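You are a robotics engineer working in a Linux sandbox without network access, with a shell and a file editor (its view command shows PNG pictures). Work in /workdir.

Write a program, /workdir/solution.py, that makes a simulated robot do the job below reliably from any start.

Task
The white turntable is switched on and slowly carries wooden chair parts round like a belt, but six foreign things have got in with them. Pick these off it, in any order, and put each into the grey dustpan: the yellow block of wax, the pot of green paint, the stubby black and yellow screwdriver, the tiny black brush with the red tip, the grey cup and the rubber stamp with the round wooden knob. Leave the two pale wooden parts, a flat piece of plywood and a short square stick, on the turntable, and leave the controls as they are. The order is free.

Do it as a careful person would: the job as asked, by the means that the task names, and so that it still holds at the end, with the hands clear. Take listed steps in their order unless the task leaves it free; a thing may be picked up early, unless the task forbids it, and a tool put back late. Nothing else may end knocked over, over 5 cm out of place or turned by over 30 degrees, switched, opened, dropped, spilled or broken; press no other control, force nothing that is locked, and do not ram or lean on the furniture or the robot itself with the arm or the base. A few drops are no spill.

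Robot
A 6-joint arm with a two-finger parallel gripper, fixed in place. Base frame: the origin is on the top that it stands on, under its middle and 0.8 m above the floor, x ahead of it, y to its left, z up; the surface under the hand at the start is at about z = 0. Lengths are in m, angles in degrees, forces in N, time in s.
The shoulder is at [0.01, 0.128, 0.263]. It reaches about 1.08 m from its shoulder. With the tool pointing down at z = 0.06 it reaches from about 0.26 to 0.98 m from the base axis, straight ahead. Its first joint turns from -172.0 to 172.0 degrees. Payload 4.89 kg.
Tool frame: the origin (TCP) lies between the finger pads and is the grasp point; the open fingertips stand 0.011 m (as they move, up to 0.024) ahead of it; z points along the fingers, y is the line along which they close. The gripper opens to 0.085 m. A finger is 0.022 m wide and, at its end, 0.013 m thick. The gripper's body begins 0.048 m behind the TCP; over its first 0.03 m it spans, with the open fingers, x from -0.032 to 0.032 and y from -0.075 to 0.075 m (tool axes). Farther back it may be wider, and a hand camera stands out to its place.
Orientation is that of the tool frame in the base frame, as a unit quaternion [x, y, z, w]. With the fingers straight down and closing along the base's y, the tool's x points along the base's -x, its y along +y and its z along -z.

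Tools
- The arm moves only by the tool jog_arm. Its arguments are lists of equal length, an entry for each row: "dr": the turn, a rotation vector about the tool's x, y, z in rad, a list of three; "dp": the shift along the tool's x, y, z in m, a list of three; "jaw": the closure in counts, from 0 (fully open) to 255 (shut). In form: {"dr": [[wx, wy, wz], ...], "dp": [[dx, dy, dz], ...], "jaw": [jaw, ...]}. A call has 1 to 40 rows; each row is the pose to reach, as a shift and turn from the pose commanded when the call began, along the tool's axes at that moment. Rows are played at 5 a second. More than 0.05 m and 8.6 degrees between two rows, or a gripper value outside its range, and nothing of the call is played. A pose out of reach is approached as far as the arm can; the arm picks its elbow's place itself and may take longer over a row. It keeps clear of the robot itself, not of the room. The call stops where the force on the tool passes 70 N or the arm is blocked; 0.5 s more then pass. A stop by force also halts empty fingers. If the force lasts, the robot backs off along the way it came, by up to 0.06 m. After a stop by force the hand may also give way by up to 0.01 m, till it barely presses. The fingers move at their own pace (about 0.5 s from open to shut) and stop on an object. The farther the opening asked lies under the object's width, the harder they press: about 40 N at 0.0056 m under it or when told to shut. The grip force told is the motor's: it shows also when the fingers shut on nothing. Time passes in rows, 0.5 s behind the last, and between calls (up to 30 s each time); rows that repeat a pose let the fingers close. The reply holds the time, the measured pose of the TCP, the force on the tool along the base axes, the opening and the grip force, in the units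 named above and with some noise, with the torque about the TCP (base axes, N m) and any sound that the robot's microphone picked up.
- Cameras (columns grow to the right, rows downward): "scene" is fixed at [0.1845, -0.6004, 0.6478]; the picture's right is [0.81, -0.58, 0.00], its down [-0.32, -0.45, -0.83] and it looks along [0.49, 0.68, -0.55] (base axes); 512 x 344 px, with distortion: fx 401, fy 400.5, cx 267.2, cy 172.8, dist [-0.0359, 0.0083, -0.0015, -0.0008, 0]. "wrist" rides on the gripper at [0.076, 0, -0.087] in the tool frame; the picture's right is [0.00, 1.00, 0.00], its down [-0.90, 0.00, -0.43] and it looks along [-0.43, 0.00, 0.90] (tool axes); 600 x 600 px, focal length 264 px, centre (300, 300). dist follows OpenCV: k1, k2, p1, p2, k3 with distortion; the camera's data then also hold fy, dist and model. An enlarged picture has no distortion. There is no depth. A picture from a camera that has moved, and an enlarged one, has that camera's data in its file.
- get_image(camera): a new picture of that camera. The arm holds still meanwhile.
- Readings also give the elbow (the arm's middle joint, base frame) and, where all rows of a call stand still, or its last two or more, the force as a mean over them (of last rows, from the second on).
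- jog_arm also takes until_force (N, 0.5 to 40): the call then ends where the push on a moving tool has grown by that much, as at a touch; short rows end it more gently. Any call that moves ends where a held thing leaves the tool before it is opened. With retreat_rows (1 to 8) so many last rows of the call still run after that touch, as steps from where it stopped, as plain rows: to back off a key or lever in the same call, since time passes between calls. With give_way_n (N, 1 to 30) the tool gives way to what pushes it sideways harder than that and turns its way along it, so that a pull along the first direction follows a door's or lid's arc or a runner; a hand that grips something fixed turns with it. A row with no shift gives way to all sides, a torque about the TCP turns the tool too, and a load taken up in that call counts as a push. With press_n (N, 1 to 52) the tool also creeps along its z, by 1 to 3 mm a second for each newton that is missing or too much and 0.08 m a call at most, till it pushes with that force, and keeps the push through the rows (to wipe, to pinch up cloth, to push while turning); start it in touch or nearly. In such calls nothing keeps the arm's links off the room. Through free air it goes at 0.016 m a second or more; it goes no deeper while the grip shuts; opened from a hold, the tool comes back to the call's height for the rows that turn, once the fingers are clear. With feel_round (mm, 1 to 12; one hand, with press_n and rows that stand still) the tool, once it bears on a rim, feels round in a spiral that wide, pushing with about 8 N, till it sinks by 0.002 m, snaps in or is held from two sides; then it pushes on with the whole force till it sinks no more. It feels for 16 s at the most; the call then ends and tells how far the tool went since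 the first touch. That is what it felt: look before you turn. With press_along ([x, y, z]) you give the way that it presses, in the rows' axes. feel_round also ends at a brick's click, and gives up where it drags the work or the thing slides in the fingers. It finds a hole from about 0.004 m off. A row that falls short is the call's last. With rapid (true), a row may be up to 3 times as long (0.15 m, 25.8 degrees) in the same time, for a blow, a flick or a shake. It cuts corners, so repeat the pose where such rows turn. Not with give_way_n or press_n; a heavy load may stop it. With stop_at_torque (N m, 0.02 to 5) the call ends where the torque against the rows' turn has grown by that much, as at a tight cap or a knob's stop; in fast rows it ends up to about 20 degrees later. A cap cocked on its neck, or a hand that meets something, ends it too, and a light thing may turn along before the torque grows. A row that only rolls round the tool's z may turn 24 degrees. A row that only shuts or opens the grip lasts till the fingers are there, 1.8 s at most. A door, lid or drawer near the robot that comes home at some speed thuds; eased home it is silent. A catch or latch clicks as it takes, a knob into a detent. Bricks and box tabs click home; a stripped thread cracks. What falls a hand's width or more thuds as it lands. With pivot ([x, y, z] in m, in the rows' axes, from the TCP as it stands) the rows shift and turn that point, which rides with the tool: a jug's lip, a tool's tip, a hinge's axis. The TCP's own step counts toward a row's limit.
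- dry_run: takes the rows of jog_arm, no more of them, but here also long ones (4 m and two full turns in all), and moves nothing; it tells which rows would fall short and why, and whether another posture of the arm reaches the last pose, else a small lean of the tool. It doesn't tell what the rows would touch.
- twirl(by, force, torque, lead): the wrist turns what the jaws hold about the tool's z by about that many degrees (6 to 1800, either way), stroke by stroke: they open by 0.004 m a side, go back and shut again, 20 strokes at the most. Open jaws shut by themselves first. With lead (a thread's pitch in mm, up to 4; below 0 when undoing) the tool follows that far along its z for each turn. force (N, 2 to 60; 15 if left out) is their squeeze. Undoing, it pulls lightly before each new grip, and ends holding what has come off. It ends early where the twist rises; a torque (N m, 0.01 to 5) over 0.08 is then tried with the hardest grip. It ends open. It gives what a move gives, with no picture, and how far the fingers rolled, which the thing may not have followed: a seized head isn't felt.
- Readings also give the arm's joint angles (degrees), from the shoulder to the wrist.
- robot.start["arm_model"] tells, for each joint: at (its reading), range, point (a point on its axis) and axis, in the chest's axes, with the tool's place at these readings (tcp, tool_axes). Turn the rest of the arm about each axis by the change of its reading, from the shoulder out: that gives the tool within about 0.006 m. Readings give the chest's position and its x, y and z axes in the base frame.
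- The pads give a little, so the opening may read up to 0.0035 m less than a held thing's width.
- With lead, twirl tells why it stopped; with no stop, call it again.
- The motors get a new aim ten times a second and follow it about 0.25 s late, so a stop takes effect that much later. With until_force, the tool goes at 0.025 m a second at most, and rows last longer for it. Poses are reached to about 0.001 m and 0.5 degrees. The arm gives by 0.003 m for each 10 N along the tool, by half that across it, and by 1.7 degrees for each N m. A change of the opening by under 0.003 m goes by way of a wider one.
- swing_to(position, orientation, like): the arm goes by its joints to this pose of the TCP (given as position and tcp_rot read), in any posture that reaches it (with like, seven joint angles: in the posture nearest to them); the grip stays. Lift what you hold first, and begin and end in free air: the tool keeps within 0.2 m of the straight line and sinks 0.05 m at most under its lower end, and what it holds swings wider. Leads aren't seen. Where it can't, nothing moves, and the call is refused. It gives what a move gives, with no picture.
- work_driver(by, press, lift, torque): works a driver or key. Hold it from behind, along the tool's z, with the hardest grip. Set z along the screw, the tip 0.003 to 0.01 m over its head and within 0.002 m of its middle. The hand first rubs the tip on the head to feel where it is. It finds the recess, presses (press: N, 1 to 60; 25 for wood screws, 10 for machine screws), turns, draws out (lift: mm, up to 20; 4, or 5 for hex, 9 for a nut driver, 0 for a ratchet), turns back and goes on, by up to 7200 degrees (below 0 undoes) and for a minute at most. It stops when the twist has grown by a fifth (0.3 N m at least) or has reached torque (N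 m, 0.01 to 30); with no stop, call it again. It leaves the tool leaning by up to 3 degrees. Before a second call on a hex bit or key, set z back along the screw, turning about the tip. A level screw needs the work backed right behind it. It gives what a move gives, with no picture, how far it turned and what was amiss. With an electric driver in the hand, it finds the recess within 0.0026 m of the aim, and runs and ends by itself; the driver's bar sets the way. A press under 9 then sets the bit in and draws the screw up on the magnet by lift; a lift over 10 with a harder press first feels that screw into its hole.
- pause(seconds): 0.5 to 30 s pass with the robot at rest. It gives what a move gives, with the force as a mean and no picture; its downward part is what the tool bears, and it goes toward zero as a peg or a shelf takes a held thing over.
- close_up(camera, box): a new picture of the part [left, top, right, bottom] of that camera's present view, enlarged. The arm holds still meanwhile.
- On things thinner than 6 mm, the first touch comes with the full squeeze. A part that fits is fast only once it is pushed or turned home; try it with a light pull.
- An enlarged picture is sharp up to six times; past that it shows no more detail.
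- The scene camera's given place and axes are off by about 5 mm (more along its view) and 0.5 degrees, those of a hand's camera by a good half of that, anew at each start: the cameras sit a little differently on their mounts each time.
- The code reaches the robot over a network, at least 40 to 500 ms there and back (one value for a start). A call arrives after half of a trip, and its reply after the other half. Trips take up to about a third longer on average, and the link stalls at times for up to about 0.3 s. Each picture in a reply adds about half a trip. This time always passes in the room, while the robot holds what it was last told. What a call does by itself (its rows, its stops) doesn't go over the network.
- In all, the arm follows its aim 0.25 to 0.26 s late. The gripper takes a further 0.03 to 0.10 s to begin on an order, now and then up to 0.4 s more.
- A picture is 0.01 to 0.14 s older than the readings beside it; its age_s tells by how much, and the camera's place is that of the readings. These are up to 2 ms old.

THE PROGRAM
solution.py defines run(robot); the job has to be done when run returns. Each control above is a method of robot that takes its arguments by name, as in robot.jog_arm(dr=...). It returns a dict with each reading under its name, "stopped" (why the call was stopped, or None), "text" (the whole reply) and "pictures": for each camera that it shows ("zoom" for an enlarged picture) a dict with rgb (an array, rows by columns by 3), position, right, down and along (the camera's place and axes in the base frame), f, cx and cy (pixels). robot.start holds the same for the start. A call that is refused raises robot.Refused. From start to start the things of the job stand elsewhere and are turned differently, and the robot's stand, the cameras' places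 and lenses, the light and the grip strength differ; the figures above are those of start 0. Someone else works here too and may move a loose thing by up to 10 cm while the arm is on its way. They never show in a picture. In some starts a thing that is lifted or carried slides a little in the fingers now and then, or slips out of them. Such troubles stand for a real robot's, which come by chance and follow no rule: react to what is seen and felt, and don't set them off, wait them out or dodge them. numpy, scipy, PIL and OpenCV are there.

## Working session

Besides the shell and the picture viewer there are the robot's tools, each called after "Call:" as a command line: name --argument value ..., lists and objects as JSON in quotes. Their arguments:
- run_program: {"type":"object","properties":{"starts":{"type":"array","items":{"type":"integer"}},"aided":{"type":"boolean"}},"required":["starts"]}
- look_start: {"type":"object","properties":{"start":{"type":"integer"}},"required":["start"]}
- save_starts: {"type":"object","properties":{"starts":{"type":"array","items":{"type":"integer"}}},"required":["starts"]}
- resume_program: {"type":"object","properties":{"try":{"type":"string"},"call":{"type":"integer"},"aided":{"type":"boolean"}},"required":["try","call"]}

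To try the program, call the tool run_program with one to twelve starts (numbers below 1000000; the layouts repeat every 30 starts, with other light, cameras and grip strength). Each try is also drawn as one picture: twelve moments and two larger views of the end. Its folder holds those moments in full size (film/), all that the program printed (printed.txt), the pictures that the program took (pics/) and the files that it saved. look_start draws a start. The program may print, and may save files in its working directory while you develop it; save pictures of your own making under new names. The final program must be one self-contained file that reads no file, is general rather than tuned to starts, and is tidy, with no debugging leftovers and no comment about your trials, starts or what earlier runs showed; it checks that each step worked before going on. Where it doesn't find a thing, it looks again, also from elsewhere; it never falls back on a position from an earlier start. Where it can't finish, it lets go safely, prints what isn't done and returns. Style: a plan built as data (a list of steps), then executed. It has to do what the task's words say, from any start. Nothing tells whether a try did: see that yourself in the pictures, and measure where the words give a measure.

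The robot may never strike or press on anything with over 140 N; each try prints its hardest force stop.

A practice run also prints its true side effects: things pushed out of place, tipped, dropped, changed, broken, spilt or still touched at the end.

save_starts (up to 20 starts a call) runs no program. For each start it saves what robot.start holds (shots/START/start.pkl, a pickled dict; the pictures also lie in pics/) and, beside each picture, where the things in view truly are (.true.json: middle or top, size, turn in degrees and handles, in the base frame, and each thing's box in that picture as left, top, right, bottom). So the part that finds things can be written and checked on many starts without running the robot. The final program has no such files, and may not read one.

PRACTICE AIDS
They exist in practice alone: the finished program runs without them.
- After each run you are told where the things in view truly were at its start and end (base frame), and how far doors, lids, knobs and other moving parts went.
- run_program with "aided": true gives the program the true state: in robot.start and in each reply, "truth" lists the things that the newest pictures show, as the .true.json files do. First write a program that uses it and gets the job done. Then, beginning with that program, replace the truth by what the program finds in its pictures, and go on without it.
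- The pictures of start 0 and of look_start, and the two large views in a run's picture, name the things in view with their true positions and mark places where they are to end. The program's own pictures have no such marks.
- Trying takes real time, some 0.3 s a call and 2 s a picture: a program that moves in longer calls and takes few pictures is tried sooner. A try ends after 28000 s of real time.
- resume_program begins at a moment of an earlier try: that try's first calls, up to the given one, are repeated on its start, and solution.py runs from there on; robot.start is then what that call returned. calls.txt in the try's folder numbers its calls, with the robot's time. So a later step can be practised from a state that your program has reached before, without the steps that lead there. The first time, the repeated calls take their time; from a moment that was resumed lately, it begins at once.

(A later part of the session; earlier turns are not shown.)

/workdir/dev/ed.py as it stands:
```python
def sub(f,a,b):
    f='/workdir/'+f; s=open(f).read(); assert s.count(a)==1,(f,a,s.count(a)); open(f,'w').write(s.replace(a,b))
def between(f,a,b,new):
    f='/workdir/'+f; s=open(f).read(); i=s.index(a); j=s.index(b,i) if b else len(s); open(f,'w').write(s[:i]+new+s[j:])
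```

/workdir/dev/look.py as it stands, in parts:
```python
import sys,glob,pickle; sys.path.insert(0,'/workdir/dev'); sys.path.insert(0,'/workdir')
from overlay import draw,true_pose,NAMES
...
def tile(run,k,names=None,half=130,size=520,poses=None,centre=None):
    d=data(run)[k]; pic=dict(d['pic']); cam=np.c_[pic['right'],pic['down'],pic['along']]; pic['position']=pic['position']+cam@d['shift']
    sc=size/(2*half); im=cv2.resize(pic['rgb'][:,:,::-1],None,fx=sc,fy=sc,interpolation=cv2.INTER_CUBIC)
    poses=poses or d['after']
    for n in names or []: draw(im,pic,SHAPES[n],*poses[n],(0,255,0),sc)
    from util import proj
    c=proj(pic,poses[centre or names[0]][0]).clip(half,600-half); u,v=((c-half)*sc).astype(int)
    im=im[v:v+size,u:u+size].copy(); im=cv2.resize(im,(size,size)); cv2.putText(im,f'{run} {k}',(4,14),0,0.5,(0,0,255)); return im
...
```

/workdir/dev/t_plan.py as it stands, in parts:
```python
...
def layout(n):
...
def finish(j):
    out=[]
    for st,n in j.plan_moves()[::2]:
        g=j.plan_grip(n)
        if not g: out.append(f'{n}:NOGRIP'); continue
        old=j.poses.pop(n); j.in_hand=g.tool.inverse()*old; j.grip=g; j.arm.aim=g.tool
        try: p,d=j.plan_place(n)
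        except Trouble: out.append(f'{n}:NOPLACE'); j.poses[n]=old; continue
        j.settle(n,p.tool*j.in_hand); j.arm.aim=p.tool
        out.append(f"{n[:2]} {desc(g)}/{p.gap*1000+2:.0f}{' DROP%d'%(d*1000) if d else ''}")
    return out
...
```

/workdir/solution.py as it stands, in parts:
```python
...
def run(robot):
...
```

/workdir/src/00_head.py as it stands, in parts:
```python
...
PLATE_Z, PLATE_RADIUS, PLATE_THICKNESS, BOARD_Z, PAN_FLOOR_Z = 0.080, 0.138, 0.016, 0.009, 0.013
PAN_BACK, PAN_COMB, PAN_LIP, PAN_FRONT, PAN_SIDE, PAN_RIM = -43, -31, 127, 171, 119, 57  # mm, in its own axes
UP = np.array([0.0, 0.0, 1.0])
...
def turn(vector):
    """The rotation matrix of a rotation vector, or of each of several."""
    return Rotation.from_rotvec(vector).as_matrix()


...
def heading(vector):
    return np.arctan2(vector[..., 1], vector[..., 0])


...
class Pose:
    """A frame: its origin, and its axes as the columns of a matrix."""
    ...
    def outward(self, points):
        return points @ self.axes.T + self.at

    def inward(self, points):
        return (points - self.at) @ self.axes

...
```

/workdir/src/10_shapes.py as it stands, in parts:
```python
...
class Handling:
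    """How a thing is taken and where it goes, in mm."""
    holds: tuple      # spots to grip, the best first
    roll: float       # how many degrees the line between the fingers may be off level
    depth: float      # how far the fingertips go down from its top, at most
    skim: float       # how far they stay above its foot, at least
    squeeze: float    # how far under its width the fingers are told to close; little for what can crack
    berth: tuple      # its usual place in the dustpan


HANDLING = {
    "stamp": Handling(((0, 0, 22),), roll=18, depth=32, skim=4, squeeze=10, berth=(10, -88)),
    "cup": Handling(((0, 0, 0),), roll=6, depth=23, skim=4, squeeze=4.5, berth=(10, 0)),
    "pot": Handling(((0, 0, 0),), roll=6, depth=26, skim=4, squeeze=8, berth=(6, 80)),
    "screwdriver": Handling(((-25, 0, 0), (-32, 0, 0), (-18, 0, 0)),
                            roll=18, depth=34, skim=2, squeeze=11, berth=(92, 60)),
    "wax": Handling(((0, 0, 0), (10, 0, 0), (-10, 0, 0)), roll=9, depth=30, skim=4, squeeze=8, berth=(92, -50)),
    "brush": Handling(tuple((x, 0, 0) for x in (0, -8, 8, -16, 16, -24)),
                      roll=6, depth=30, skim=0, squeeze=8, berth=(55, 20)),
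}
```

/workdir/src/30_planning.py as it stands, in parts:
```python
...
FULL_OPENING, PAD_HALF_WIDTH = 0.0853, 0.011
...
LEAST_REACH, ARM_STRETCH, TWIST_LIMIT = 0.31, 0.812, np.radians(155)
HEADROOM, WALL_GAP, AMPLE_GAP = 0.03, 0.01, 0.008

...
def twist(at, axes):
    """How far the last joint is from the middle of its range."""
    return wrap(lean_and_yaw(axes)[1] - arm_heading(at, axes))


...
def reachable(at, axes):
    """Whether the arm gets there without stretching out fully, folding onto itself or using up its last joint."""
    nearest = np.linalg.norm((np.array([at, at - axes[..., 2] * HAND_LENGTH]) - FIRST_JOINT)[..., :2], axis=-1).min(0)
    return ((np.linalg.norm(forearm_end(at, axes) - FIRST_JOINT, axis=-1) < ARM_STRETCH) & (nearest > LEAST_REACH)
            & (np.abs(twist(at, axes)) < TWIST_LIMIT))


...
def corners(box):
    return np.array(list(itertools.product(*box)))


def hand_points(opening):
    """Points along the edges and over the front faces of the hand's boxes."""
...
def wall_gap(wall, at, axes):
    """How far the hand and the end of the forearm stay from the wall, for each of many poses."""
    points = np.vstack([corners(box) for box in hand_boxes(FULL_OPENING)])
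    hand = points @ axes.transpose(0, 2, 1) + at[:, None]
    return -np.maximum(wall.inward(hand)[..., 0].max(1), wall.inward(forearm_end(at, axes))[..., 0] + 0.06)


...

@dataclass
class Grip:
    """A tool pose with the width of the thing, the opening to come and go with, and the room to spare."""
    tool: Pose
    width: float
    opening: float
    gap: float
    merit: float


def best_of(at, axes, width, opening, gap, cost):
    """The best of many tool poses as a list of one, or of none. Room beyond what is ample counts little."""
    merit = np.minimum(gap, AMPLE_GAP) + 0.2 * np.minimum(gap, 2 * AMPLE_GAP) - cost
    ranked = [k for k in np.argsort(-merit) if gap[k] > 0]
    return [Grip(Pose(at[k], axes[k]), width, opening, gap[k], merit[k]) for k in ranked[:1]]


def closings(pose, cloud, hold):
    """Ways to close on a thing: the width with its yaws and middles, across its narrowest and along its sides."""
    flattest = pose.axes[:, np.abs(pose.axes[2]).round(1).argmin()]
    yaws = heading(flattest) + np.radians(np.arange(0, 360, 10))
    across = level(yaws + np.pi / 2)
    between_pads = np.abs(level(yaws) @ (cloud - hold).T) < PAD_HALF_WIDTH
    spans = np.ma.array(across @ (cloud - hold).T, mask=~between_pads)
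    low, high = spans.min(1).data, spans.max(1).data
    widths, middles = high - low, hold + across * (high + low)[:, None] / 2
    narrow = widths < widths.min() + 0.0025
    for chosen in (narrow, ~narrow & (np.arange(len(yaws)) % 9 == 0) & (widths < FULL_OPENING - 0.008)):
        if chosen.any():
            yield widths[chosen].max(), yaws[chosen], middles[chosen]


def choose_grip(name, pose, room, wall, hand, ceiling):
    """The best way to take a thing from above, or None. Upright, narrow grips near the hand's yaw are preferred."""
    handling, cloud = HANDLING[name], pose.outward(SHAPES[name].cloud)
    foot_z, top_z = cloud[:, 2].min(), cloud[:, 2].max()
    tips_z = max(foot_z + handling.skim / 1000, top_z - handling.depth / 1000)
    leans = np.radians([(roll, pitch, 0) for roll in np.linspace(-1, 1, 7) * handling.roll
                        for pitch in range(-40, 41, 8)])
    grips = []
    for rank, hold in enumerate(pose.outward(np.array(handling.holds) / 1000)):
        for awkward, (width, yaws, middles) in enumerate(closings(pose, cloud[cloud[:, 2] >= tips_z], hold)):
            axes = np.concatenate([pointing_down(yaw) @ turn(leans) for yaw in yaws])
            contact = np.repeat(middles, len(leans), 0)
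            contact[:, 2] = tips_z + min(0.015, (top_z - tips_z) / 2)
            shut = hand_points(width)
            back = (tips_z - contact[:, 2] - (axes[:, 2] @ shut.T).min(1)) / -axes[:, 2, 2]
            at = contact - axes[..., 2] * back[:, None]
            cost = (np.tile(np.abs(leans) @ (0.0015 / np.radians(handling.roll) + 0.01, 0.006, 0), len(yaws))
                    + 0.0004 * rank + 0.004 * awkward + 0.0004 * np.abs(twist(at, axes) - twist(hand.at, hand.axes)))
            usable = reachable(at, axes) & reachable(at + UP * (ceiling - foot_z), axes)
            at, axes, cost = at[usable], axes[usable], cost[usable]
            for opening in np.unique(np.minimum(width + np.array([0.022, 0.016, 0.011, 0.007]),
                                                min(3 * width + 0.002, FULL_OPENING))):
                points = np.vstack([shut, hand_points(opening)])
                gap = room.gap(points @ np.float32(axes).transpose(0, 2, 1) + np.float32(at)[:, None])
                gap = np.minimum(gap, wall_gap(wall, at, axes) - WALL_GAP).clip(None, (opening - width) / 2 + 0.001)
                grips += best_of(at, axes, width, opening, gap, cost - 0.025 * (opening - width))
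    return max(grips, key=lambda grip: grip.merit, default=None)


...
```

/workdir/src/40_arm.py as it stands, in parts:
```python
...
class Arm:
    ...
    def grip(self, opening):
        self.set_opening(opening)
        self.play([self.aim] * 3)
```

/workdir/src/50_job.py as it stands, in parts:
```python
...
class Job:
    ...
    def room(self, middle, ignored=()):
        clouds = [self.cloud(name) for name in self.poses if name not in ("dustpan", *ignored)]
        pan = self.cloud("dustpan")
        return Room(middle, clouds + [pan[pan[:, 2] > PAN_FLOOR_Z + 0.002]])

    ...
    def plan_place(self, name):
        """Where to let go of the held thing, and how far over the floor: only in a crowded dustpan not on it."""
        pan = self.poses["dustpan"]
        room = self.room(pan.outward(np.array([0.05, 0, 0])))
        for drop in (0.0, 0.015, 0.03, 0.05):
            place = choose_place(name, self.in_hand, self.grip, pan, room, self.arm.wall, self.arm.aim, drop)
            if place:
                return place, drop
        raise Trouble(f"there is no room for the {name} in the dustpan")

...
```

```bash
cd /workdir && python3 - <<'E'
import sys; sys.path.insert(0,'dev')
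from ed import *
P='src/30_planning.py'
sub(P,'0.03, 0.01, 0.008','0.03, 0.01, 0.009')
between(P,'@dataclass\nclass Grip','def closings','''@dataclass
class Grip:
    """A tool pose with the room to spare, the width of the thing and the opening to come and go with."""
    tool: Pose
    gap: float
    merit: float
    width: float
    opening: float


def roomiest(room, wall, points, at, axes, cost, limit):
    """Of many tool poses, the one whose points have the most room (up to a limit) for the least cost, or None."""
    limit = np.minimum(limit, AMPLE_GAP) * reachable(at, axes)
    order = [k for k in np.argsort(cost - limit) if limit[k] > LEAST_GAP]
    best, best_merit = None, -np.inf
    for first in range(0, len(order), 100):
        batch = order[first:first + 100]
        if limit[batch[0]] - cost[batch[0]] <= best_merit:
            break
        placed = np.float32(points) @ np.float32(axes[batch]).transpose(0, 2, 1) + np.float32(at[batch])[:, None]
        gap = np.min([room.gap(placed), wall_gap(wall, at[batch], axes[batch]) - WALL_GAP, limit[batch]], 0)
        merit = np.where(gap > LEAST_GAP, gap - cost[batch], -np.inf)
        k = merit.argmax()
        if merit[k] > best_merit:
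            best, best_merit = (Pose(at[batch[k]], axes[batch[k]]), gap[k], merit[k]), merit[k]
    return best


''')
sub(P,'HEADROOM, WALL_GAP, AMPLE_GAP = 0.03, 0.01, 0.009','HEADROOM, WALL_GAP, LEAST_GAP, AMPLE_GAP = 0.03, 0.01, 0.002, 0.009')
between(P,'            usable = reachable(at, axes) & reachable(at + UP',None,'''            can_lift = reachable(at + UP * (ceiling - foot_z), axes)
            for play in np.unique(np.minimum((0.011, 0.008, 0.0055, 0.0035), width + 0.001)):
                opening = min(width + 2 * play, FULL_OPENING)
                found = roomiest(room, wall, np.vstack([shut, hand_points(opening)]), at, axes,
                                 cost - 0.1 * play, can_lift * ((opening - width) / 2 + 0.001))
                grips += [Grip(*found, width, opening)] if found else []
    return max(grips, key=lambda grip: grip.merit, default=None)


def choose_place(name, in_hand, grip, pan, room, wall, hand, drop):
    """The best way to set a held thing down in the dustpan as it stood before, or None.

    The hand stays higher by drop, and the thing has the floor under it to itself unless that is over 3 cm.
    """
    thing = grip.tool * in_hand
    cloud = thing.outward(SHAPES[name].edge_points[::3])
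    foot = np.array([*thing.at[:2], cloud[:, 2].min()])
    spots = corners([np.arange(PAN_COMB + 20, PAN_LIP - 20, 6), np.arange(15 - PAN_SIDE, PAN_SIDE - 14, 8), [0]]) / 1000
    square = heading(pan.axes[:, 0]) - heading(thing.axes[:, 0])
    spins = turn(np.outer(square + np.radians(np.arange(0, 360, 15)), UP))
    outlines = ((cloud - foot) @ spins.transpose(0, 2, 1) @ pan.axes)[..., :2]
    inside = np.minimum(spots[:, :2] + outlines.min(1)[:, None] - np.array([PAN_COMB, -PAN_SIDE]) / 1000,
                        np.array([PAN_LIP + 14, PAN_SIDE]) / 1000 - spots[:, :2] - outlines.max(1)[:, None])
    floor = pan.outward(spots) * (1, 1, 0) + UP * (PAN_FLOOR_Z + drop)
    at = (floor + (spins @ (grip.tool.at - foot))[:, None]).reshape(-1, 3)
    axes = np.repeat(spins @ grip.tool.axes, len(spots), 0)
    berth = np.array(HANDLING[name].berth) / 1000 * (1, -np.sign(pan.inward(hub)[1]) * MIRROR if MIRROR else 1)
    cost = (np.tile(DETOUR * np.linalg.norm(spots[:, :2] - berth, axis=1), len(spins))
            + 0.0004 * np.abs(twist(at, axes) - twist(hand.at, hand.axes)))
    opening = min(grip.width + 0.009, FULL_OPENING)
    points = np.vstack([grip.tool.inward(cloud - UP * drop * (drop <= 0.03)), hand_points(opening)])
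    found = roomiest(room, wall, points, at, axes, cost, inside.min(2).ravel())
    return found and Grip(*found, grip.width, opening)
''')
E
cat > dev/t_berth.py <<'E'
import t_plan as T, look as L, sys, time, numpy as np
B={'now':dict(stamp=(10,-88),cup=(10,0),pot=(6,80),screwdriver=(92,60),wax=(92,-50),brush=(55,20)),
   'b':dict(stamp=(5,-95),cup=(5,-5),pot=(3,75),screwdriver=(100,-60),wax=(100,60),brush=(55,0)),
   'c':dict(stamp=(5,-95),cup=(5,-5),pot=(3,75),screwdriver=(100,65),wax=(100,-60),brush=(55,0)),
   'd':dict(stamp=(5,-95),cup=(5,-10),pot=(90,-80),screwdriver=(0,75),wax=(100,65),brush=(80,0)),
   }
for key in sys.argv[1].split(','):
  for mirror in (1,-1):
    L.MIRROR=mirror; L.DETOUR=0.06
    for n,b in B[key].items(): L.HANDLING[n].berth=b
    res=[]; t=time.time()
    for n in range(30):
        j=T.layout(n); L.hub=j.hub; res.append(T.finish(j))
    bad=[(n,o) for n,r in enumerate(res) for o in r if 'DROP' in o or 'NO' in o or int(o.split('/')[1])<8]
    print(key,mirror,'%.0fs'%(time.time()-t),len(bad),*[f'{n}:{o[:2]}{o.split("/")[-1]}' for n,o in bad],flush=True)
E
sed -i 's/p.gap\*1000+2/p.gap*1000/' dev/t_plan.py
cd dev; export OMP_NUM_THREADS=1 OPENBLAS_NUM_THREADS=1; (timeout 560 python3 t_berth.py now,b > /tmp/p0 2>&1 & timeout 560 python3 t_berth.py c,d > /tmp/p1 2>&1; wait); cat /tmp/p0 /tmp/p1
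```

```text
now 1 361s 25 0:br4 1:br5 3:br4 4:br5 5:br4 6:br7 7:br5 8:br4 9:br3 11:br4 12:br5 13:br2 14:br3 15:br5 16:br4 18:br5 20:br5 21:br3 22:br7 23:br3 25:br5 26:br5 27:br4 28:br5 29:br7
c 1 338s 5 6:br6 13:br7 20:br6 21:br7 26:br7
```

```bash
cd /workdir/dev; export OMP_NUM_THREADS=1 OPENBLAS_NUM_THREADS=1; python3 - <<'E' 2>&1 | head -30
import t_plan as T, look as L, cProfile, pstats
L.MIRROR=1; L.DETOUR=0.06; j=T.layout(3); L.hub=j.hub
cProfile.run('print(T.finish(j))','/tmp/prof'); pstats.Stats('/tmp/prof').sort_stats('tottime').print_stats(7)
print(len(L.hand_points(0.05)))
E
```

```text
['st 9/9', 'cu 9/9', 'po 9/9', 'sc 8/9', 'wa 9/9', 'br 9/4']
Mon Dec 21 12:25:20 2026    /tmp/prof

         315763 function calls in 10.661 seconds

   Ordered by: internal time
   List reduced from 192 to 7 due to restriction <7>

   ncalls  tottime  percall  cumtime  percall filename:lineno(function)
     1080    1.698    0.002    1.698    0.002 {distanceTransform}
      293    1.426    0.005    1.849    0.006 <string>:572(_cells)
      188    1.377    0.007    5.571    0.030 <string>:592(roomiest)
      275    1.372    0.005    3.407    0.012 <string>:576(gap)
       18    1.209    0.067    3.046    0.169 <string>:563(__init__)
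     8694    0.791    0.000    0.791    0.000 {built-in method numpy.array}


1322
```

```bash
cd /workdir; rm -rf /tmp/w && mkdir /tmp/w && cat src/*.py > /tmp/w/all.py && sed "s#exec(.*#exec(open('/tmp/w/all.py').read())#; s#sys.path.insert(0,'/workdir/dev')#sys.path.insert(1,'/workdir/dev')#" dev/look.py > /tmp/w/look.py && cp dev/t_plan.py dev/t_berth.py /tmp/w/ && cd /tmp/w && export OMP_NUM_THREADS=1 OPENBLAS_NUM_THREADS=1 && (nohup python3 t_berth.py b,d > /tmp/p0 2>&1 &) ; cd /workdir; python3 - <<'E'
import sys; sys.path.insert(0,'dev')
from ed import *
P='src/30_planning.py'
sub(P,'''    berth = np.array(HANDLING[name].berth) / 1000 * (1, -np.sign(pan.inward(hub)[1]) * MIRROR if MIRROR else 1)
    cost = (np.tile(DETOUR *''','''    berth = np.array(HANDLING[name].berth) / 1000 * (1, np.sign(pan.inward(wall.at)[1]))
    cost = (np.tile(0.06 *''')
S='src/10_shapes.py'
sub(S,'berth=(10, -88)','berth=(5, 95)'); sub(S,'berth=(10, 0)','berth=(5, 5)'); sub(S,'berth=(6, 80)','berth=(3, -75)')
sub(S,'berth=(92, 60)','berth=(100, -65)'); sub(S,'berth=(92, -50)','berth=(100, 60)'); sub(S,'berth=(55, 20)','berth=(55, 0)')
sub(S,'# its usual place in the dustpan','# its usual place in the dustpan: toward the lip, and toward the side of the turntable')
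sub(P,'def choose_place(name, in_hand, grip, pan, room, wall, hand, drop):','def choose_place(name, in_hand, grip, pan, hub, room, wall, hand, drop):')
sub(P,'np.sign(pan.inward(wall.at)[1])','np.sign(pan.inward(hub)[1])')
sub('src/50_job.py','self.grip, pan, room,','self.grip, pan, self.hub, room,')
E
dev/build.sh dev
```

```text
1197 solution.py
```

Call:
run_program --starts '[70,72,74,75,76,77,78,79]' --aided true

```text
start 70: the program ran to its end; ended at 259 s after 86 calls; force stops 0; side effects: none; picture: runs/015_start70/film.png
truly, at the start (base frame, m): beeswax block middle [0.744, -0.054, 0.091], turned -152.0 degrees; dustpan middle [0.492, -0.043, 0.041], turned -38.0 degrees; pot of green paint middle [0.82, -0.102, 0.103], turned -152.0 degrees; stubby screwdriver middle [0.906, -0.081, 0.096], turned 36.0 degrees; stubby brush middle [0.915, 0.016, 0.082], turned -37.0 degrees; paint mixing cup middle [0.827, 0.078, 0.103], turned -152.0 degrees; rubber stamp middle [0.747, 0.036, 0.119], turned -152.0 degrees; teach arm upper link middle [0.463, 0.262, 0.127], turned to -0.0 degrees (shut 0.0, open 60.0); teach arm swivel middle [0.463, 0.297, 0.085], turned to -0.0 degrees (shut 0.0, open -45.0); teach arm fore link middle [0.475, 0.238, 0.09], turned to 0.0 degrees (shut 0.0, open 100.0); lid of the red paint middle [0.237, 0.301, 0.045], turned -135.0 degrees; yellow signal wire middle [0.514, 0.291, 0.068]; teach arm hand middle [0.46, 0.246, 0.038], turned to 0.0 degrees (shut 0.0, open 110.0); green signal wire middle [0.513, 0.297, 0.063]; grey signal wire middle [0.519, 0.289, 0.064]; sleeved lead middle [0.5, 0.316, 0.053]
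truly, at the end (base frame, m): beeswax block middle [0.602, -0.058, 0.024], turned -118.0 degrees; dustpan middle [0.492, -0.043, 0.041], turned -38.0 degrees; pot of green paint middle [0.453, -0.107, 0.036], turned 126.0 degrees; stubby screwdriver middle [0.536, -0.139, 0.03], turned 87.0 degrees; stubby brush middle [0.479, -0.146, 0.015], turned -18.0 degrees; paint mixing cup middle [0.5, -0.054, 0.035], turned -142.0 degrees; rubber stamp middle [0.549, 0.011, 0.052], turned 172.0 degrees; lid of the green paint middle [0.453, -0.107, 0.057], turned 126.0 degrees; teach arm upper link middle [0.463, 0.262, 0.127], turned to -0.0 degrees (shut 0.0, open 60.0); teach arm fore link middle [0.475, 0.238, 0.09], turned to 0.0 degrees (shut 0.0, open 100.0); plywood offcut middle [0.813, -0.018, 0.085], turned -151.0 degrees; turntable plate middle [0.823, -0.012, 0.072], turned to -16.2 degrees (shut 0.0, open 90.0); red wrist wire middle [0.457, 0.236, 0.048]; spare chair leg middle [0.854, -0.015, 0.085], turned -151.0 degrees; teach arm hand middle [0.46, 0.246, 0.038], turned to 0.0 degrees (shut 0.0, open 110.0); teach arm swivel middle [0.463, 0.297, 0.085], turned to -0.0 degrees (shut 0.0, open -45.0)
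truly, parts that move: teach arm upper link turns from 0 (shut) to 60 (open) degrees: -0 at the start, -0 to -0 on the way, -0 at the end; teach arm swivel turns from 0 (shut) to -45 (open) degrees: -0 at the start, -0 to -0 on the way, -0 at the end; teach arm fore link turns from 0 (shut) to 100 (open) degrees: 0 at the start, 0 to 0 on the way, 0 at the end; teach arm hand turns from 0 (shut) to 110 (open) degrees: 0 at the start, 0 to 0 on the way, 0 at the end; turntable plate turns from 0 (shut) to 90 (open) degrees: -17.2 at the start, -17.3 to -16.1 on the way, -16.2 at the end; turntable knob turns from -135 (shut) to 135 (open) degrees: 25 at the start, 25 to 25 on the way, 25 at the end; yellow play button slides from 0 (shut) to 1 (open) mm: -0 at the start, -0 to -0 on the way, -0 at the end

start 72: the program ran to its end; ended at 259 s after 99 calls; force stops 0; side effects: none; picture: runs/015_start72/film.png
truly, at the start (base frame, m): beeswax block middle [0.744, -0.054, 0.091], turned -152.0 degrees; dustpan middle [0.563, -0.022, 0.041], turned 76.0 degrees; pot of green paint middle [0.82, -0.102, 0.103], turned -152.0 degrees; stubby screwdriver middle [0.899, -0.06, 0.096], turned -152.0 degrees; stubby brush middle [0.919, 0.015, 0.082], turned 168.0 degrees; paint mixing cup middle [0.813, 0.086, 0.103], turned 105.0 degrees; rubber stamp middle [0.747, 0.036, 0.119], turned -152.0 degrees; red elbow wire middle [0.466, 0.251, 0.147]; teach arm upper link middle [0.463, 0.262, 0.127], turned to -0.0 degrees (shut 0.0, open 60.0); teach arm fore link middle [0.475, 0.238, 0.09], turned to 0.0 degrees (shut 0.0, open 100.0); teach arm swivel middle [0.463, 0.297, 0.085], turned to -0.0 degrees (shut 0.0, open -45.0); yellow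 signal wire middle [0.514, 0.291, 0.068]; grey signal wire middle [0.519, 0.289, 0.064]; green signal wire middle [0.513, 0.297, 0.063]; teach arm hand middle [0.46, 0.246, 0.038], turned to 0.0 degrees (shut 0.0, open 110.0); sleeved lead middle [0.5, 0.316, 0.053]
truly, at the end (base frame, m): beeswax block middle [0.651, 0.064, 0.026], turned 150.0 degrees; dustpan middle [0.563, -0.021, 0.041], turned 76.0 degrees; pot of green paint middle [0.495, 0.004, 0.036], turned -151.0 degrees; stubby screwdriver middle [0.526, 0.091, 0.03], turned -168.0 degrees; stubby brush middle [0.582, 0.057, 0.016], turned -119.0 degrees; paint mixing cup middle [0.573, -0.008, 0.035], turned 107.0 degrees; rubber stamp middle [0.645, -0.03, 0.052], turned -130.0 degrees; lid of the green paint middle [0.495, 0.004, 0.057], turned -151.0 degrees; grey elbow wire middle [0.467, 0.247, 0.146]; red elbow wire middle [0.466, 0.251, 0.147]; green elbow wire middle [0.465, 0.252, 0.142]; teach arm upper link middle [0.463, 0.262, 0.127], turned to -0.0 degrees (shut 0.0, open 60.0); teach arm fore link middle [0.475, 0.238, 0.09], turned to 0.0 degrees (shut 0.0, open 100.0); red wrist wire middle [0.457, 0.236, 0.048]; plywood offcut middle [0.813, -0.018, 0.085], turned -152.0 degrees; yellow signal wire middle [0.514, 0.291, 0.068]
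truly, parts that move: teach arm upper link turns from 0 (shut) to 60 (open) degrees: -0 at the start, -0 to -0 on the way, -0 at the end; teach arm fore link turns from 0 (shut) to 100 (open) degrees: 0 at the start, 0 to 0 on the way, 0 at the end; teach arm swivel turns from 0 (shut) to -45 (open) degrees: -0 at the start, -0 to -0 on the way, -0 at the end; teach arm hand turns from 0 (shut) to 110 (open) degrees: 0 at the start, 0 to 0 on the way, 0 at the end; turntable plate turns from 0 (shut) to 90 (open) degrees: -17.2 at the start, -17.3 to -17 on the way, -17.3 at the end; turntable knob turns from -135 (shut) to 135 (open) degrees: 25 at the start, 25 to 25 on the way, 25 at the end; yellow play button slides from 0 (shut) to 1 (open) mm: -0 at the start, -0 to -0 on the way, -0 at the end; power switch turns from 0 (shut) to 28 (open) degrees: 28 at the start, 28 to 28 on the way, 28 at the end
pick: the brush slipped out of the fingers

start 74: the program ran to its end; ended at 267 s after 86 calls; force stops 0; side effects: none; picture: runs/015_start74/film.png
truly, at the start (base frame, m): beeswax block middle [0.779, -0.089, 0.091], turned -152.0 degrees; dustpan middle [0.548, -0.072, 0.041], turned 119.0 degrees; pot of green paint middle [0.855, -0.137, 0.103], turned -152.0 degrees; stubby screwdriver middle [0.935, -0.095, 0.096], turned -152.0 degrees; stubby brush middle [0.956, -0.018, 0.082], turned -13.0 degrees; paint mixing cup middle [0.848, 0.054, 0.103], turned -171.0 degrees; rubber stamp middle [0.754, -0.017, 0.119], turned -132.0 degrees; red elbow wire middle [0.501, 0.216, 0.147]; teach arm upper link middle [0.498, 0.227, 0.127], turned to -0.0 degrees (shut 0.0, open 60.0); teach arm fore link middle [0.51, 0.203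, 0.09], turned to 0.0 degrees (shut 0.0, open 100.0); plywood offcut middle [0.848, -0.053, 0.085], turned -152.0 degrees; lid of the green paint middle [0.855, -0.137, 0.124], turned -152.0 degrees; turntable plate middle [0.859, -0.047, 0.072], turned to -17.2 degrees (shut 0.0, open 90.0); yellow signal wire middle [0.55, 0.255, 0.068]; grey signal wire middle [0.555, 0.254, 0.064]; teach arm swivel middle [0.498, 0.262, 0.085], turned to -0.0 degrees (shut 0.0, open -45.0)
truly, at the end (base frame, m): beeswax block middle [0.555, 0.043, 0.026], turned -61.0 degrees; dustpan middle [0.548, -0.072, 0.041], turned 119.0 degrees; pot of green paint middle [0.483, -0.099, 0.036], turned -156.0 degrees; stubby screwdriver middle [0.444, -0.017, 0.03], turned 164.0 degrees; stubby brush middle [0.513, -0.004, 0.016], turned 99.0 degrees; paint mixing cup middle [0.543, -0.057, 0.035], turned -163.0 degrees; rubber stamp middle [0.612, -0.023, 0.052], turned -83.0 degrees; lid of the green paint middle [0.483, -0.099, 0.057], turned -156.0 degrees; grey elbow wire middle [0.503, 0.212, 0.146]; red elbow wire middle [0.501, 0.216, 0.147]; green elbow wire middle [0.5, 0.217, 0.142]; teach arm upper link middle [0.498, 0.227, 0.127], turned to -0.0 degrees (shut 0.0, open 60.0); teach arm fore link middle [0.51, 0.203, 0.09], turned to 0.0 degrees (shut 0.0, open 100.0); red wrist wire middle [0.492, 0.201, 0.048]; teach arm hand middle [0.495, 0.21, 0.038], turned to 0.0 degrees (shut 0.0, open 110.0); teach arm swivel middle [0.498, 0.262, 0.085], turned to -0.0 degrees (shut 0.0, open -45.0)
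truly, parts that move: teach arm upper link turns from 0 (shut) to 60 (open) degrees: -0 at the start, -0 to -0 on the way, -0 at the end; teach arm fore link turns from 0 (shut) to 100 (open) degrees: 0 at the start, 0 to 0 on the way, 0 at the end; turntable plate turns from 0 (shut) to 90 (open) degrees: -17.2 at the start, -17.3 to -16.3 on the way, -16.4 at the end; teach arm swivel turns from 0 (shut) to -45 (open) degrees: -0 at the start, -0 to -0 on the way, -0 at the end; teach arm hand turns from 0 (shut) to 110 (open) degrees: 0 at the start, 0 to 0 on the way, 0 at the end; turntable knob turns from -135 (shut) to 135 (open) degrees: 25 at the start, 25 to 25 on the way, 25 at the end; yellow play button slides from 0 (shut) to 1 (open) mm: -0 at the start, -0 to -0 on the way, -0 at the end; power switch turns from 0 (shut) to 28 (open) degrees: 28 at the start, 28 to 28 on the way, 28 at the end

start 75: the program ran to its end; ended at 300 s after 90 calls; force stops 0; side effects: none; picture: runs/015_start75/film.png
truly, at the start (base frame, m): beeswax block middle [0.744, -0.054, 0.091], turned -152.0 degrees; dustpan middle [0.488, -0.025, 0.041], turned 141.0 degrees; pot of green paint middle [0.82, -0.102, 0.103], turned -152.0 degrees; stubby screwdriver middle [0.899, -0.06, 0.096], turned -152.0 degrees; stubby brush middle [0.898, 0.046, 0.082], turned 59.0 degrees; paint mixing cup middle [0.827, 0.078, 0.103], turned -152.0 degrees; rubber stamp middle [0.747, 0.036, 0.119], turned -152.0 degrees
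truly, at the end (base frame, m): beeswax block middle [0.456, 0.084, 0.024], turned -144.0 degrees; dustpan middle [0.489, -0.024, 0.041], turned 140.0 degrees; pot of green paint middle [0.437, -0.076, 0.036], turned -159.0 degrees; stubby screwdriver middle [0.381, -0.019, 0.03], turned 169.0 degrees; stubby brush middle [0.423, 0.016, 0.016], turned 130.0 degrees; paint mixing cup middle [0.484, -0.01, 0.035], turned -163.0 degrees; rubber stamp middle [0.535, 0.052, 0.052], turned 137.0 degrees; lid of the green paint middle [0.437, -0.076, 0.057], turned -159.0 degrees; red elbow wire middle [0.466, 0.251, 0.147]; green elbow wire middle [0.465, 0.252, 0.142]; teach arm upper link middle [0.463, 0.262, 0.127], turned to -0.0 degrees (shut 0.0, open 60.0); teach arm fore link middle [0.475, 0.238, 0.09], turned to 0.0 degrees (shut 0.0, open 100.0); teach arm hand middle [0.46, 0.246, 0.038], turned to 0.0 degrees (shut 0.0, open 110.0); teach arm swivel middle [0.463, 0.297, 0.085], turned to -0.0 degrees (shut 0.0, open -45.0); yellow signal wire middle [0.514, 0.291, 0.068]; grey signal wire middle [0.519, 0.289, 0.064]
truly, parts that move: turntable plate turns from 0 (shut) to 90 (open) degrees: -17.2 at the start, -17.4 to -16.6 on the way, -16.9 at the end; teach arm fore link turns from 0 (shut) to 100 (open) degrees: 0 at the start, 0 to 0 on the way, 0 at the end; teach arm upper link turns from 0 (shut) to 60 (open) degrees: -0 at the start, -0 to -0 on the way, -0 at the end; turntable knob turns from -135 (shut) to 135 (open) degrees: 25 at the start, 25 to 25 on the way, 25 at the end; yellow play button slides from 0 (shut) to 1 (open) mm: -0 at the start, -0 to -0 on the way, -0 at the end; power switch turns from 0 (shut) to 28 (open) degrees: 28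 at the start, 28 to 28 on the way, 28 at the end; teach arm hand turns from 0 (shut) to 110 (open) degrees: 0 at the start, 0 to 0 on the way, 0 at the end; teach arm swivel turns from 0 (shut) to -45 (open) degrees: -0 at the start, -0 to -0 on the way, -0 at the end

start 76: the program ran to its end; ended at 161 s after 41 calls; force stops 0; side effects: none; picture: runs/015_start76/film.png
truly, at the start (base frame, m): beeswax block middle [0.779, -0.089, 0.091], turned -152.0 degrees; dustpan middle [0.548, -0.121, 0.041], turned 176.0 degrees; pot of green paint middle [0.855, -0.137, 0.103], turned -152.0 degrees; stubby screwdriver middle [0.935, -0.096, 0.096], turned -152.0 degrees; stubby brush middle [0.945, 0.01, 0.082], turned -66.0 degrees; paint mixing cup middle [0.872, 0.034, 0.103], turned 107.0 degrees; rubber stamp middle [0.752, -0.025, 0.119], turned -66.0 degrees; teach arm upper link middle [0.498, 0.227, 0.127], turned to -0.0 degrees (shut 0.0, open 60.0); teach arm fore link middle [0.51, 0.203, 0.09], turned to 0.0 degrees (shut 0.0, open 100.0); teach arm swivel middle [0.498, 0.262, 0.085], turned to -0.0 degrees (shut 0.0, open -45.0); yellow signal wire middle [0.55, 0.255, 0.068]; teach arm hand middle [0.495, 0.21, 0.038], turned to 0.0 degrees (shut 0.0, open 110.0); lid of the red paint middle [0.272, 0.265, 0.045], turned -135.0 degrees; green signal wire middle [0.548, 0.262, 0.063]; grey signal wire middle [0.555, 0.254, 0.064]; sleeved lead middle [0.535, 0.28, 0.053]
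truly, at the end (base frame, m): beeswax block middle [0.779, -0.09, 0.091], turned -152.0 degrees; dustpan middle [0.548, -0.121, 0.041], turned 176.0 degrees; pot of green paint middle [0.856, -0.137, 0.103], turned -152.0 degrees; stubby screwdriver middle [0.935, -0.095, 0.096], turned -152.0 degrees; stubby brush middle [0.945, 0.011, 0.082], turned -65.0 degrees; paint mixing cup middle [0.871, 0.034, 0.103], turned 107.0 degrees; rubber stamp middle [0.752, -0.025, 0.119], turned -66.0 degrees; lid of the green paint middle [0.856, -0.137, 0.124], turned -152.0 degrees; plywood offcut middle [0.848, -0.053, 0.085], turned -152.0 degrees; spare chair leg middle [0.889, -0.051, 0.085], turned -152.0 degrees; turntable plate middle [0.859, -0.047, 0.072], turned to -16.8 degrees (shut 0.0, open 90.0); servo lead middle [0.879, 0.142, 0.011]
truly, parts that move: teach arm upper link turns from 0 (shut) to 60 (open) degrees: -0 at the start, -0 to -0 on the way, -0 at the end; teach arm fore link turns from 0 (shut) to 100 (open) degrees: 0 at the start, 0 to 0 on the way, 0 at the end; teach arm swivel turns from 0 (shut) to -45 (open) degrees: -0 at the start, -0 to -0 on the way, -0 at the end; teach arm hand turns from 0 (shut) to 110 (open) degrees: 0 at the start, 0 to 0 on the way, 0 at the end; turntable plate turns from 0 (shut) to 90 (open) degrees: -17.2 at the start, -17.2 to -16.8 on the way, -16.8 at the end; turntable knob turns from -135 (shut) to 135 (open) degrees: 25 at the start, 25 to 25 on the way, 25 at the end; yellow play button slides from 0 (shut) to 1 (open) mm: -0 at the start, -0 to -0 on the way, -0 at the end; power switch turns from 0 (shut) to 28 (open) degrees: 28 at the start, 28 to 28 on the way, 28 at the end
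put: there is no room for the stamp in the dustpan
survey: the arm did not get where it was sent (out of reach)
survey: the arm did not get where it was sent (out of reach)
survey: the arm did not get where it was sent (out of reach)
survey: the arm did not get where it was sent (out of reach)
survey: the arm did not get where it was sent (out of reach)
survey: the arm did not get where it was sent (out of reach)
survey: the arm did not get where it was sent (out of reach)
survey: the arm did not get where it was sent (out of reach)
survey: the arm did not get where it was sent (out of reach)
survey: the arm did not get where it was sent (out of reach)
survey: the arm did not get where it was sent (out of reach)
Not done: the stamp was not seen in the dustpan.
Not done: the cup was not seen in the dustpan.
Not done: the pot was not seen in the dustpan.
Not done: the screwdriver was not seen in the dustpan.
Not done: the wax was not seen in the dustpan.
Not done: the brush was not seen in the dustpan.

start 77: the program ran to its end; ended at 238 s after 86 calls; force stops 0; side effects: none; picture: runs/015_start77/film.png
truly, at the start (base frame, m): beeswax block middle [0.779, -0.089, 0.091], turned -152.0 degrees; dustpan middle [0.547, -0.045, 0.041], turned 1.0 degrees; pot of green paint middle [0.855, -0.137, 0.103], turned -152.0 degrees; stubby screwdriver middle [0.935, -0.095, 0.096], turned -152.0 degrees; stubby brush middle [0.938, -0.005, 0.082], turned -152.0 degrees; paint mixing cup middle [0.862, 0.043, 0.103], turned -152.0 degrees; rubber stamp middle [0.78, 0.014, 0.119], turned 158.0 degrees; teach arm upper link middle [0.498, 0.227, 0.127], turned to -0.0 degrees (shut 0.0, open 60.0); teach arm swivel middle [0.498, 0.262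, 0.085], turned to -0.0 degrees (shut 0.0, open -45.0); teach arm fore link middle [0.51, 0.203, 0.09], turned to 0.0 degrees (shut 0.0, open 100.0); lid of the red paint middle [0.272, 0.265, 0.045], turned -135.0 degrees; lid of the blue paint middle [0.216, 0.209, 0.045], turned -135.0 degrees; pot of red paint middle [0.272, 0.265, 0.024], turned -135.0 degrees; yellow signal wire middle [0.55, 0.255, 0.068]; green signal wire middle [0.548, 0.262, 0.063]; sleeved lead middle [0.535, 0.28, 0.053]
truly, at the end (base frame, m): beeswax block middle [0.646, -0.107, 0.026], turned -179.0 degrees; dustpan middle [0.547, -0.045, 0.041], turned 1.0 degrees; pot of green paint middle [0.561, 0.029, 0.036], turned -127.0 degrees; stubby screwdriver middle [0.638, 0.012, 0.03], turned -134.0 degrees; stubby brush middle [0.633, -0.05, 0.016], turned -169.0 degrees; paint mixing cup middle [0.558, -0.056, 0.035], turned -171.0 degrees; rubber stamp middle [0.56, -0.135, 0.052], turned 180.0 degrees; lid of the green paint middle [0.561, 0.029, 0.057], turned -127.0 degrees; grey elbow wire middle [0.503, 0.212, 0.146]; red elbow wire middle [0.501, 0.216, 0.147]; green elbow wire middle [0.5, 0.217, 0.142]; teach arm upper link middle [0.498, 0.227, 0.127], turned to -0.0 degrees (shut 0.0, open 60.0); teach arm fore link middle [0.51, 0.203, 0.09], turned to 0.0 degrees (shut 0.0, open 100.0); plywood offcut middle [0.848, -0.053, 0.085], turned -151.0 degrees; red wrist wire middle [0.492, 0.201, 0.048]; turntable plate middle [0.859, -0.047, 0.072], turned to -16.1 degrees (shut 0.0, open 90.0)
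truly, parts that move: teach arm upper link turns from 0 (shut) to 60 (open) degrees: -0 at the start, -0 to -0 on the way, -0 at the end; teach arm swivel turns from 0 (shut) to -45 (open) degrees: -0 at the start, -0 to -0 on the way, -0 at the end; teach arm fore link turns from 0 (shut) to 100 (open) degrees: 0 at the start, 0 to 0 on the way, 0 at the end; turntable plate turns from 0 (shut) to 90 (open) degrees: -17.2 at the start, -17.3 to -16.1 on the way, -16.1 at the end; teach arm hand turns from 0 (shut) to 110 (open) degrees: 0 at the start, 0 to 0 on the way, 0 at the end; turntable knob turns from -135 (shut) to 135 (open) degrees: 25 at the start, 25 to 25 on the way, 25 at the end; yellow play button slides from 0 (shut) to 1 (open) mm: -0 at the start, -0 to -0 on the way, -0 at the end

start 78: the program ran to its end; ended at 241 s after 86 calls; force stops 0; side effects: none; picture: runs/015_start78/film.png
truly, at the start (base frame, m): beeswax block middle [0.814, -0.125, 0.091], turned -152.0 degrees; dustpan middle [0.48, -0.1, 0.041], turned -36.0 degrees; pot of green paint middle [0.891, -0.173, 0.103], turned -152.0 degrees; stubby screwdriver middle [0.97, -0.131, 0.096], turned -152.0 degrees; stubby brush middle [0.974, -0.041, 0.082], turned -152.0 degrees; paint mixing cup middle [0.897, 0.007, 0.103], turned -152.0 degrees; rubber stamp middle [0.818, -0.035, 0.119], turned -152.0 degrees
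truly, at the end (base frame, m): beeswax block middle [0.592, -0.104, 0.026], turned -171.0 degrees; dustpan middle [0.48, -0.1, 0.041], turned -36.0 degrees; pot of green paint middle [0.446, -0.156, 0.036], turned -161.0 degrees; stubby screwdriver middle [0.516, -0.21, 0.03], turned -157.0 degrees; stubby brush middle [0.529, -0.139, 0.015], turned -86.0 degrees; paint mixing cup middle [0.494, -0.102, 0.035], turned -150.0 degrees; rubber stamp middle [0.535, -0.045, 0.052], turned 179.0 degrees; lid of the green paint middle [0.446, -0.156, 0.057], turned -161.0 degrees; teach arm upper link middle [0.533, 0.192, 0.127], turned to -0.0 degrees (shut 0.0, open 60.0); teach arm fore link middle [0.545, 0.168, 0.09], turned to 0.0 degrees (shut 0.0, open 100.0); red wrist wire middle [0.527, 0.165, 0.048]; teach arm hand middle [0.53, 0.175, 0.038], turned to 0.0 degrees (shut 0.0, open 110.0); teach arm swivel middle [0.534, 0.227, 0.085], turned to -0.0 degrees (shut 0.0, open -45.0); yellow signal wire middle [0.585, 0.22, 0.068]; grey signal wire middle [0.59, 0.218, 0.064]
truly, parts that move: turntable plate turns from 0 (shut) to 90 (open) degrees: -17.2 at the start, -17.3 to -16.5 on the way, -16.5 at the end; teach arm fore link turns from 0 (shut) to 100 (open) degrees: 0 at the start, 0 to 0 on the way, 0 at the end; teach arm upper link turns from 0 (shut) to 60 (open) degrees: -0 at the start, -0 to -0 on the way, -0 at the end; teach arm hand turns from 0 (shut) to 110 (open) degrees: 0 at the start, 0 to 0 on the way, 0 at the end; teach arm swivel turns from 0 (shut) to -45 (open) degrees: -0 at the start, -0 to -0 on the way, -0 at the end; turntable knob turns from -135 (shut) to 135 (open) degrees: 25 at the start, 25 to 25 on the way, 25 at the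 end; yellow play button slides from 0 (shut) to 1 (open) mm: -0 at the start, -0 to -0 on the way, -0 at the end

start 79: the program ran to its end; ended at 258 s after 88 calls; force stops 0; side effects: none; picture: runs/015_start79/film.png
truly, at the start (base frame, m): beeswax block middle [0.744, -0.054, 0.091], turned -152.0 degrees; dustpan middle [0.513, -0.016, 0.041], turned -8.0 degrees; pot of green paint middle [0.82, -0.102, 0.103], turned -152.0 degrees; stubby screwdriver middle [0.907, -0.078, 0.096], turned -142.0 degrees; stubby brush middle [0.919, 0.033, 0.082], turned 90.0 degrees; paint mixing cup middle [0.827, 0.078, 0.103], turned -152.0 degrees; rubber stamp middle [0.757, 0.067, 0.119], turned -53.0 degrees; lid of the green paint middle [0.82, -0.102, 0.124], turned -152.0 degrees; plywood offcut middle [0.813, -0.018, 0.085], turned -152.0 degrees; grey elbow wire middle [0.467, 0.247, 0.146]; red elbow wire middle [0.466, 0.251, 0.147]; green elbow wire middle [0.465, 0.252, 0.142]; turntable plate middle [0.823, -0.012, 0.072], turned to -17.2 degrees (shut 0.0, open 90.0); spare chair leg middle [0.853, -0.016, 0.085], turned -152.0 degrees; teach arm upper link middle [0.463, 0.262, 0.127], turned to -0.0 degrees (shut 0.0, open 60.0); teach arm fore link middle [0.475, 0.238, 0.09], turned to 0.0 degrees (shut 0.0, open 100.0)
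truly, at the end (base frame, m): beeswax block middle [0.613, 0.033, 0.026], turned -144.0 degrees; dustpan middle [0.513, -0.016, 0.041], turned -8.0 degrees; pot of green paint middle [0.51, -0.087, 0.036], turned -143.0 degrees; stubby screwdriver middle [0.599, -0.091, 0.03], turned 54.0 degrees; stubby brush middle [0.581, -0.04, 0.015], turned 11.0 degrees; paint mixing cup middle [0.529, -0.009, 0.035], turned -149.0 degrees; rubber stamp middle [0.537, 0.061, 0.052], turned -39.0 degrees; lid of the green paint middle [0.51, -0.086, 0.057], turned -143.0 degrees; grey elbow wire middle [0.467, 0.247, 0.146]; red elbow wire middle [0.466, 0.251, 0.147]; green elbow wire middle [0.465, 0.252, 0.142]; teach arm upper link middle [0.463, 0.262, 0.127], turned to -0.0 degrees (shut 0.0, open 60.0); teach arm fore link middle [0.475, 0.238, 0.09], turned to 0.0 degrees (shut 0.0, open 100.0); plywood offcut middle [0.813, -0.018, 0.085], turned -152.0 degrees; turntable plate middle [0.823, -0.012, 0.072], turned to -17.2 degrees (shut 0.0, open 90.0); red wrist wire middle [0.457, 0.236, 0.048]
truly, parts that move: turntable plate turns from 0 (shut) to 90 (open) degrees: -17.2 at the start, -17.3 to -16.4 on the way, -17.2 at the end; teach arm upper link turns from 0 (shut) to 60 (open) degrees: -0 at the start, -0 to -0 on the way, -0 at the end; teach arm fore link turns from 0 (shut) to 100 (open) degrees: 0 at the start, 0 to 0 on the way, 0 at the end; teach arm hand turns from 0 (shut) to 110 (open) degrees: 0 at the start, 0 to 0 on the way, 0 at the end; teach arm swivel turns from 0 (shut) to -45 (open) degrees: -0 at the start, -0 to -0 on the way, -0 at the end; turntable knob turns from -135 (shut) to 135 (open) degrees: 25 at the start, 25 to 25 on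 the way, 25 at the end; yellow play button slides from 0 (shut) to 1 (open) mm: -0 at the start, -0 to -0 on the way, -0 at the end; power switch turns from 0 (shut) to 28 (open) degrees: 28 at the start, 28 to 28 on the way, 28 at the end
```

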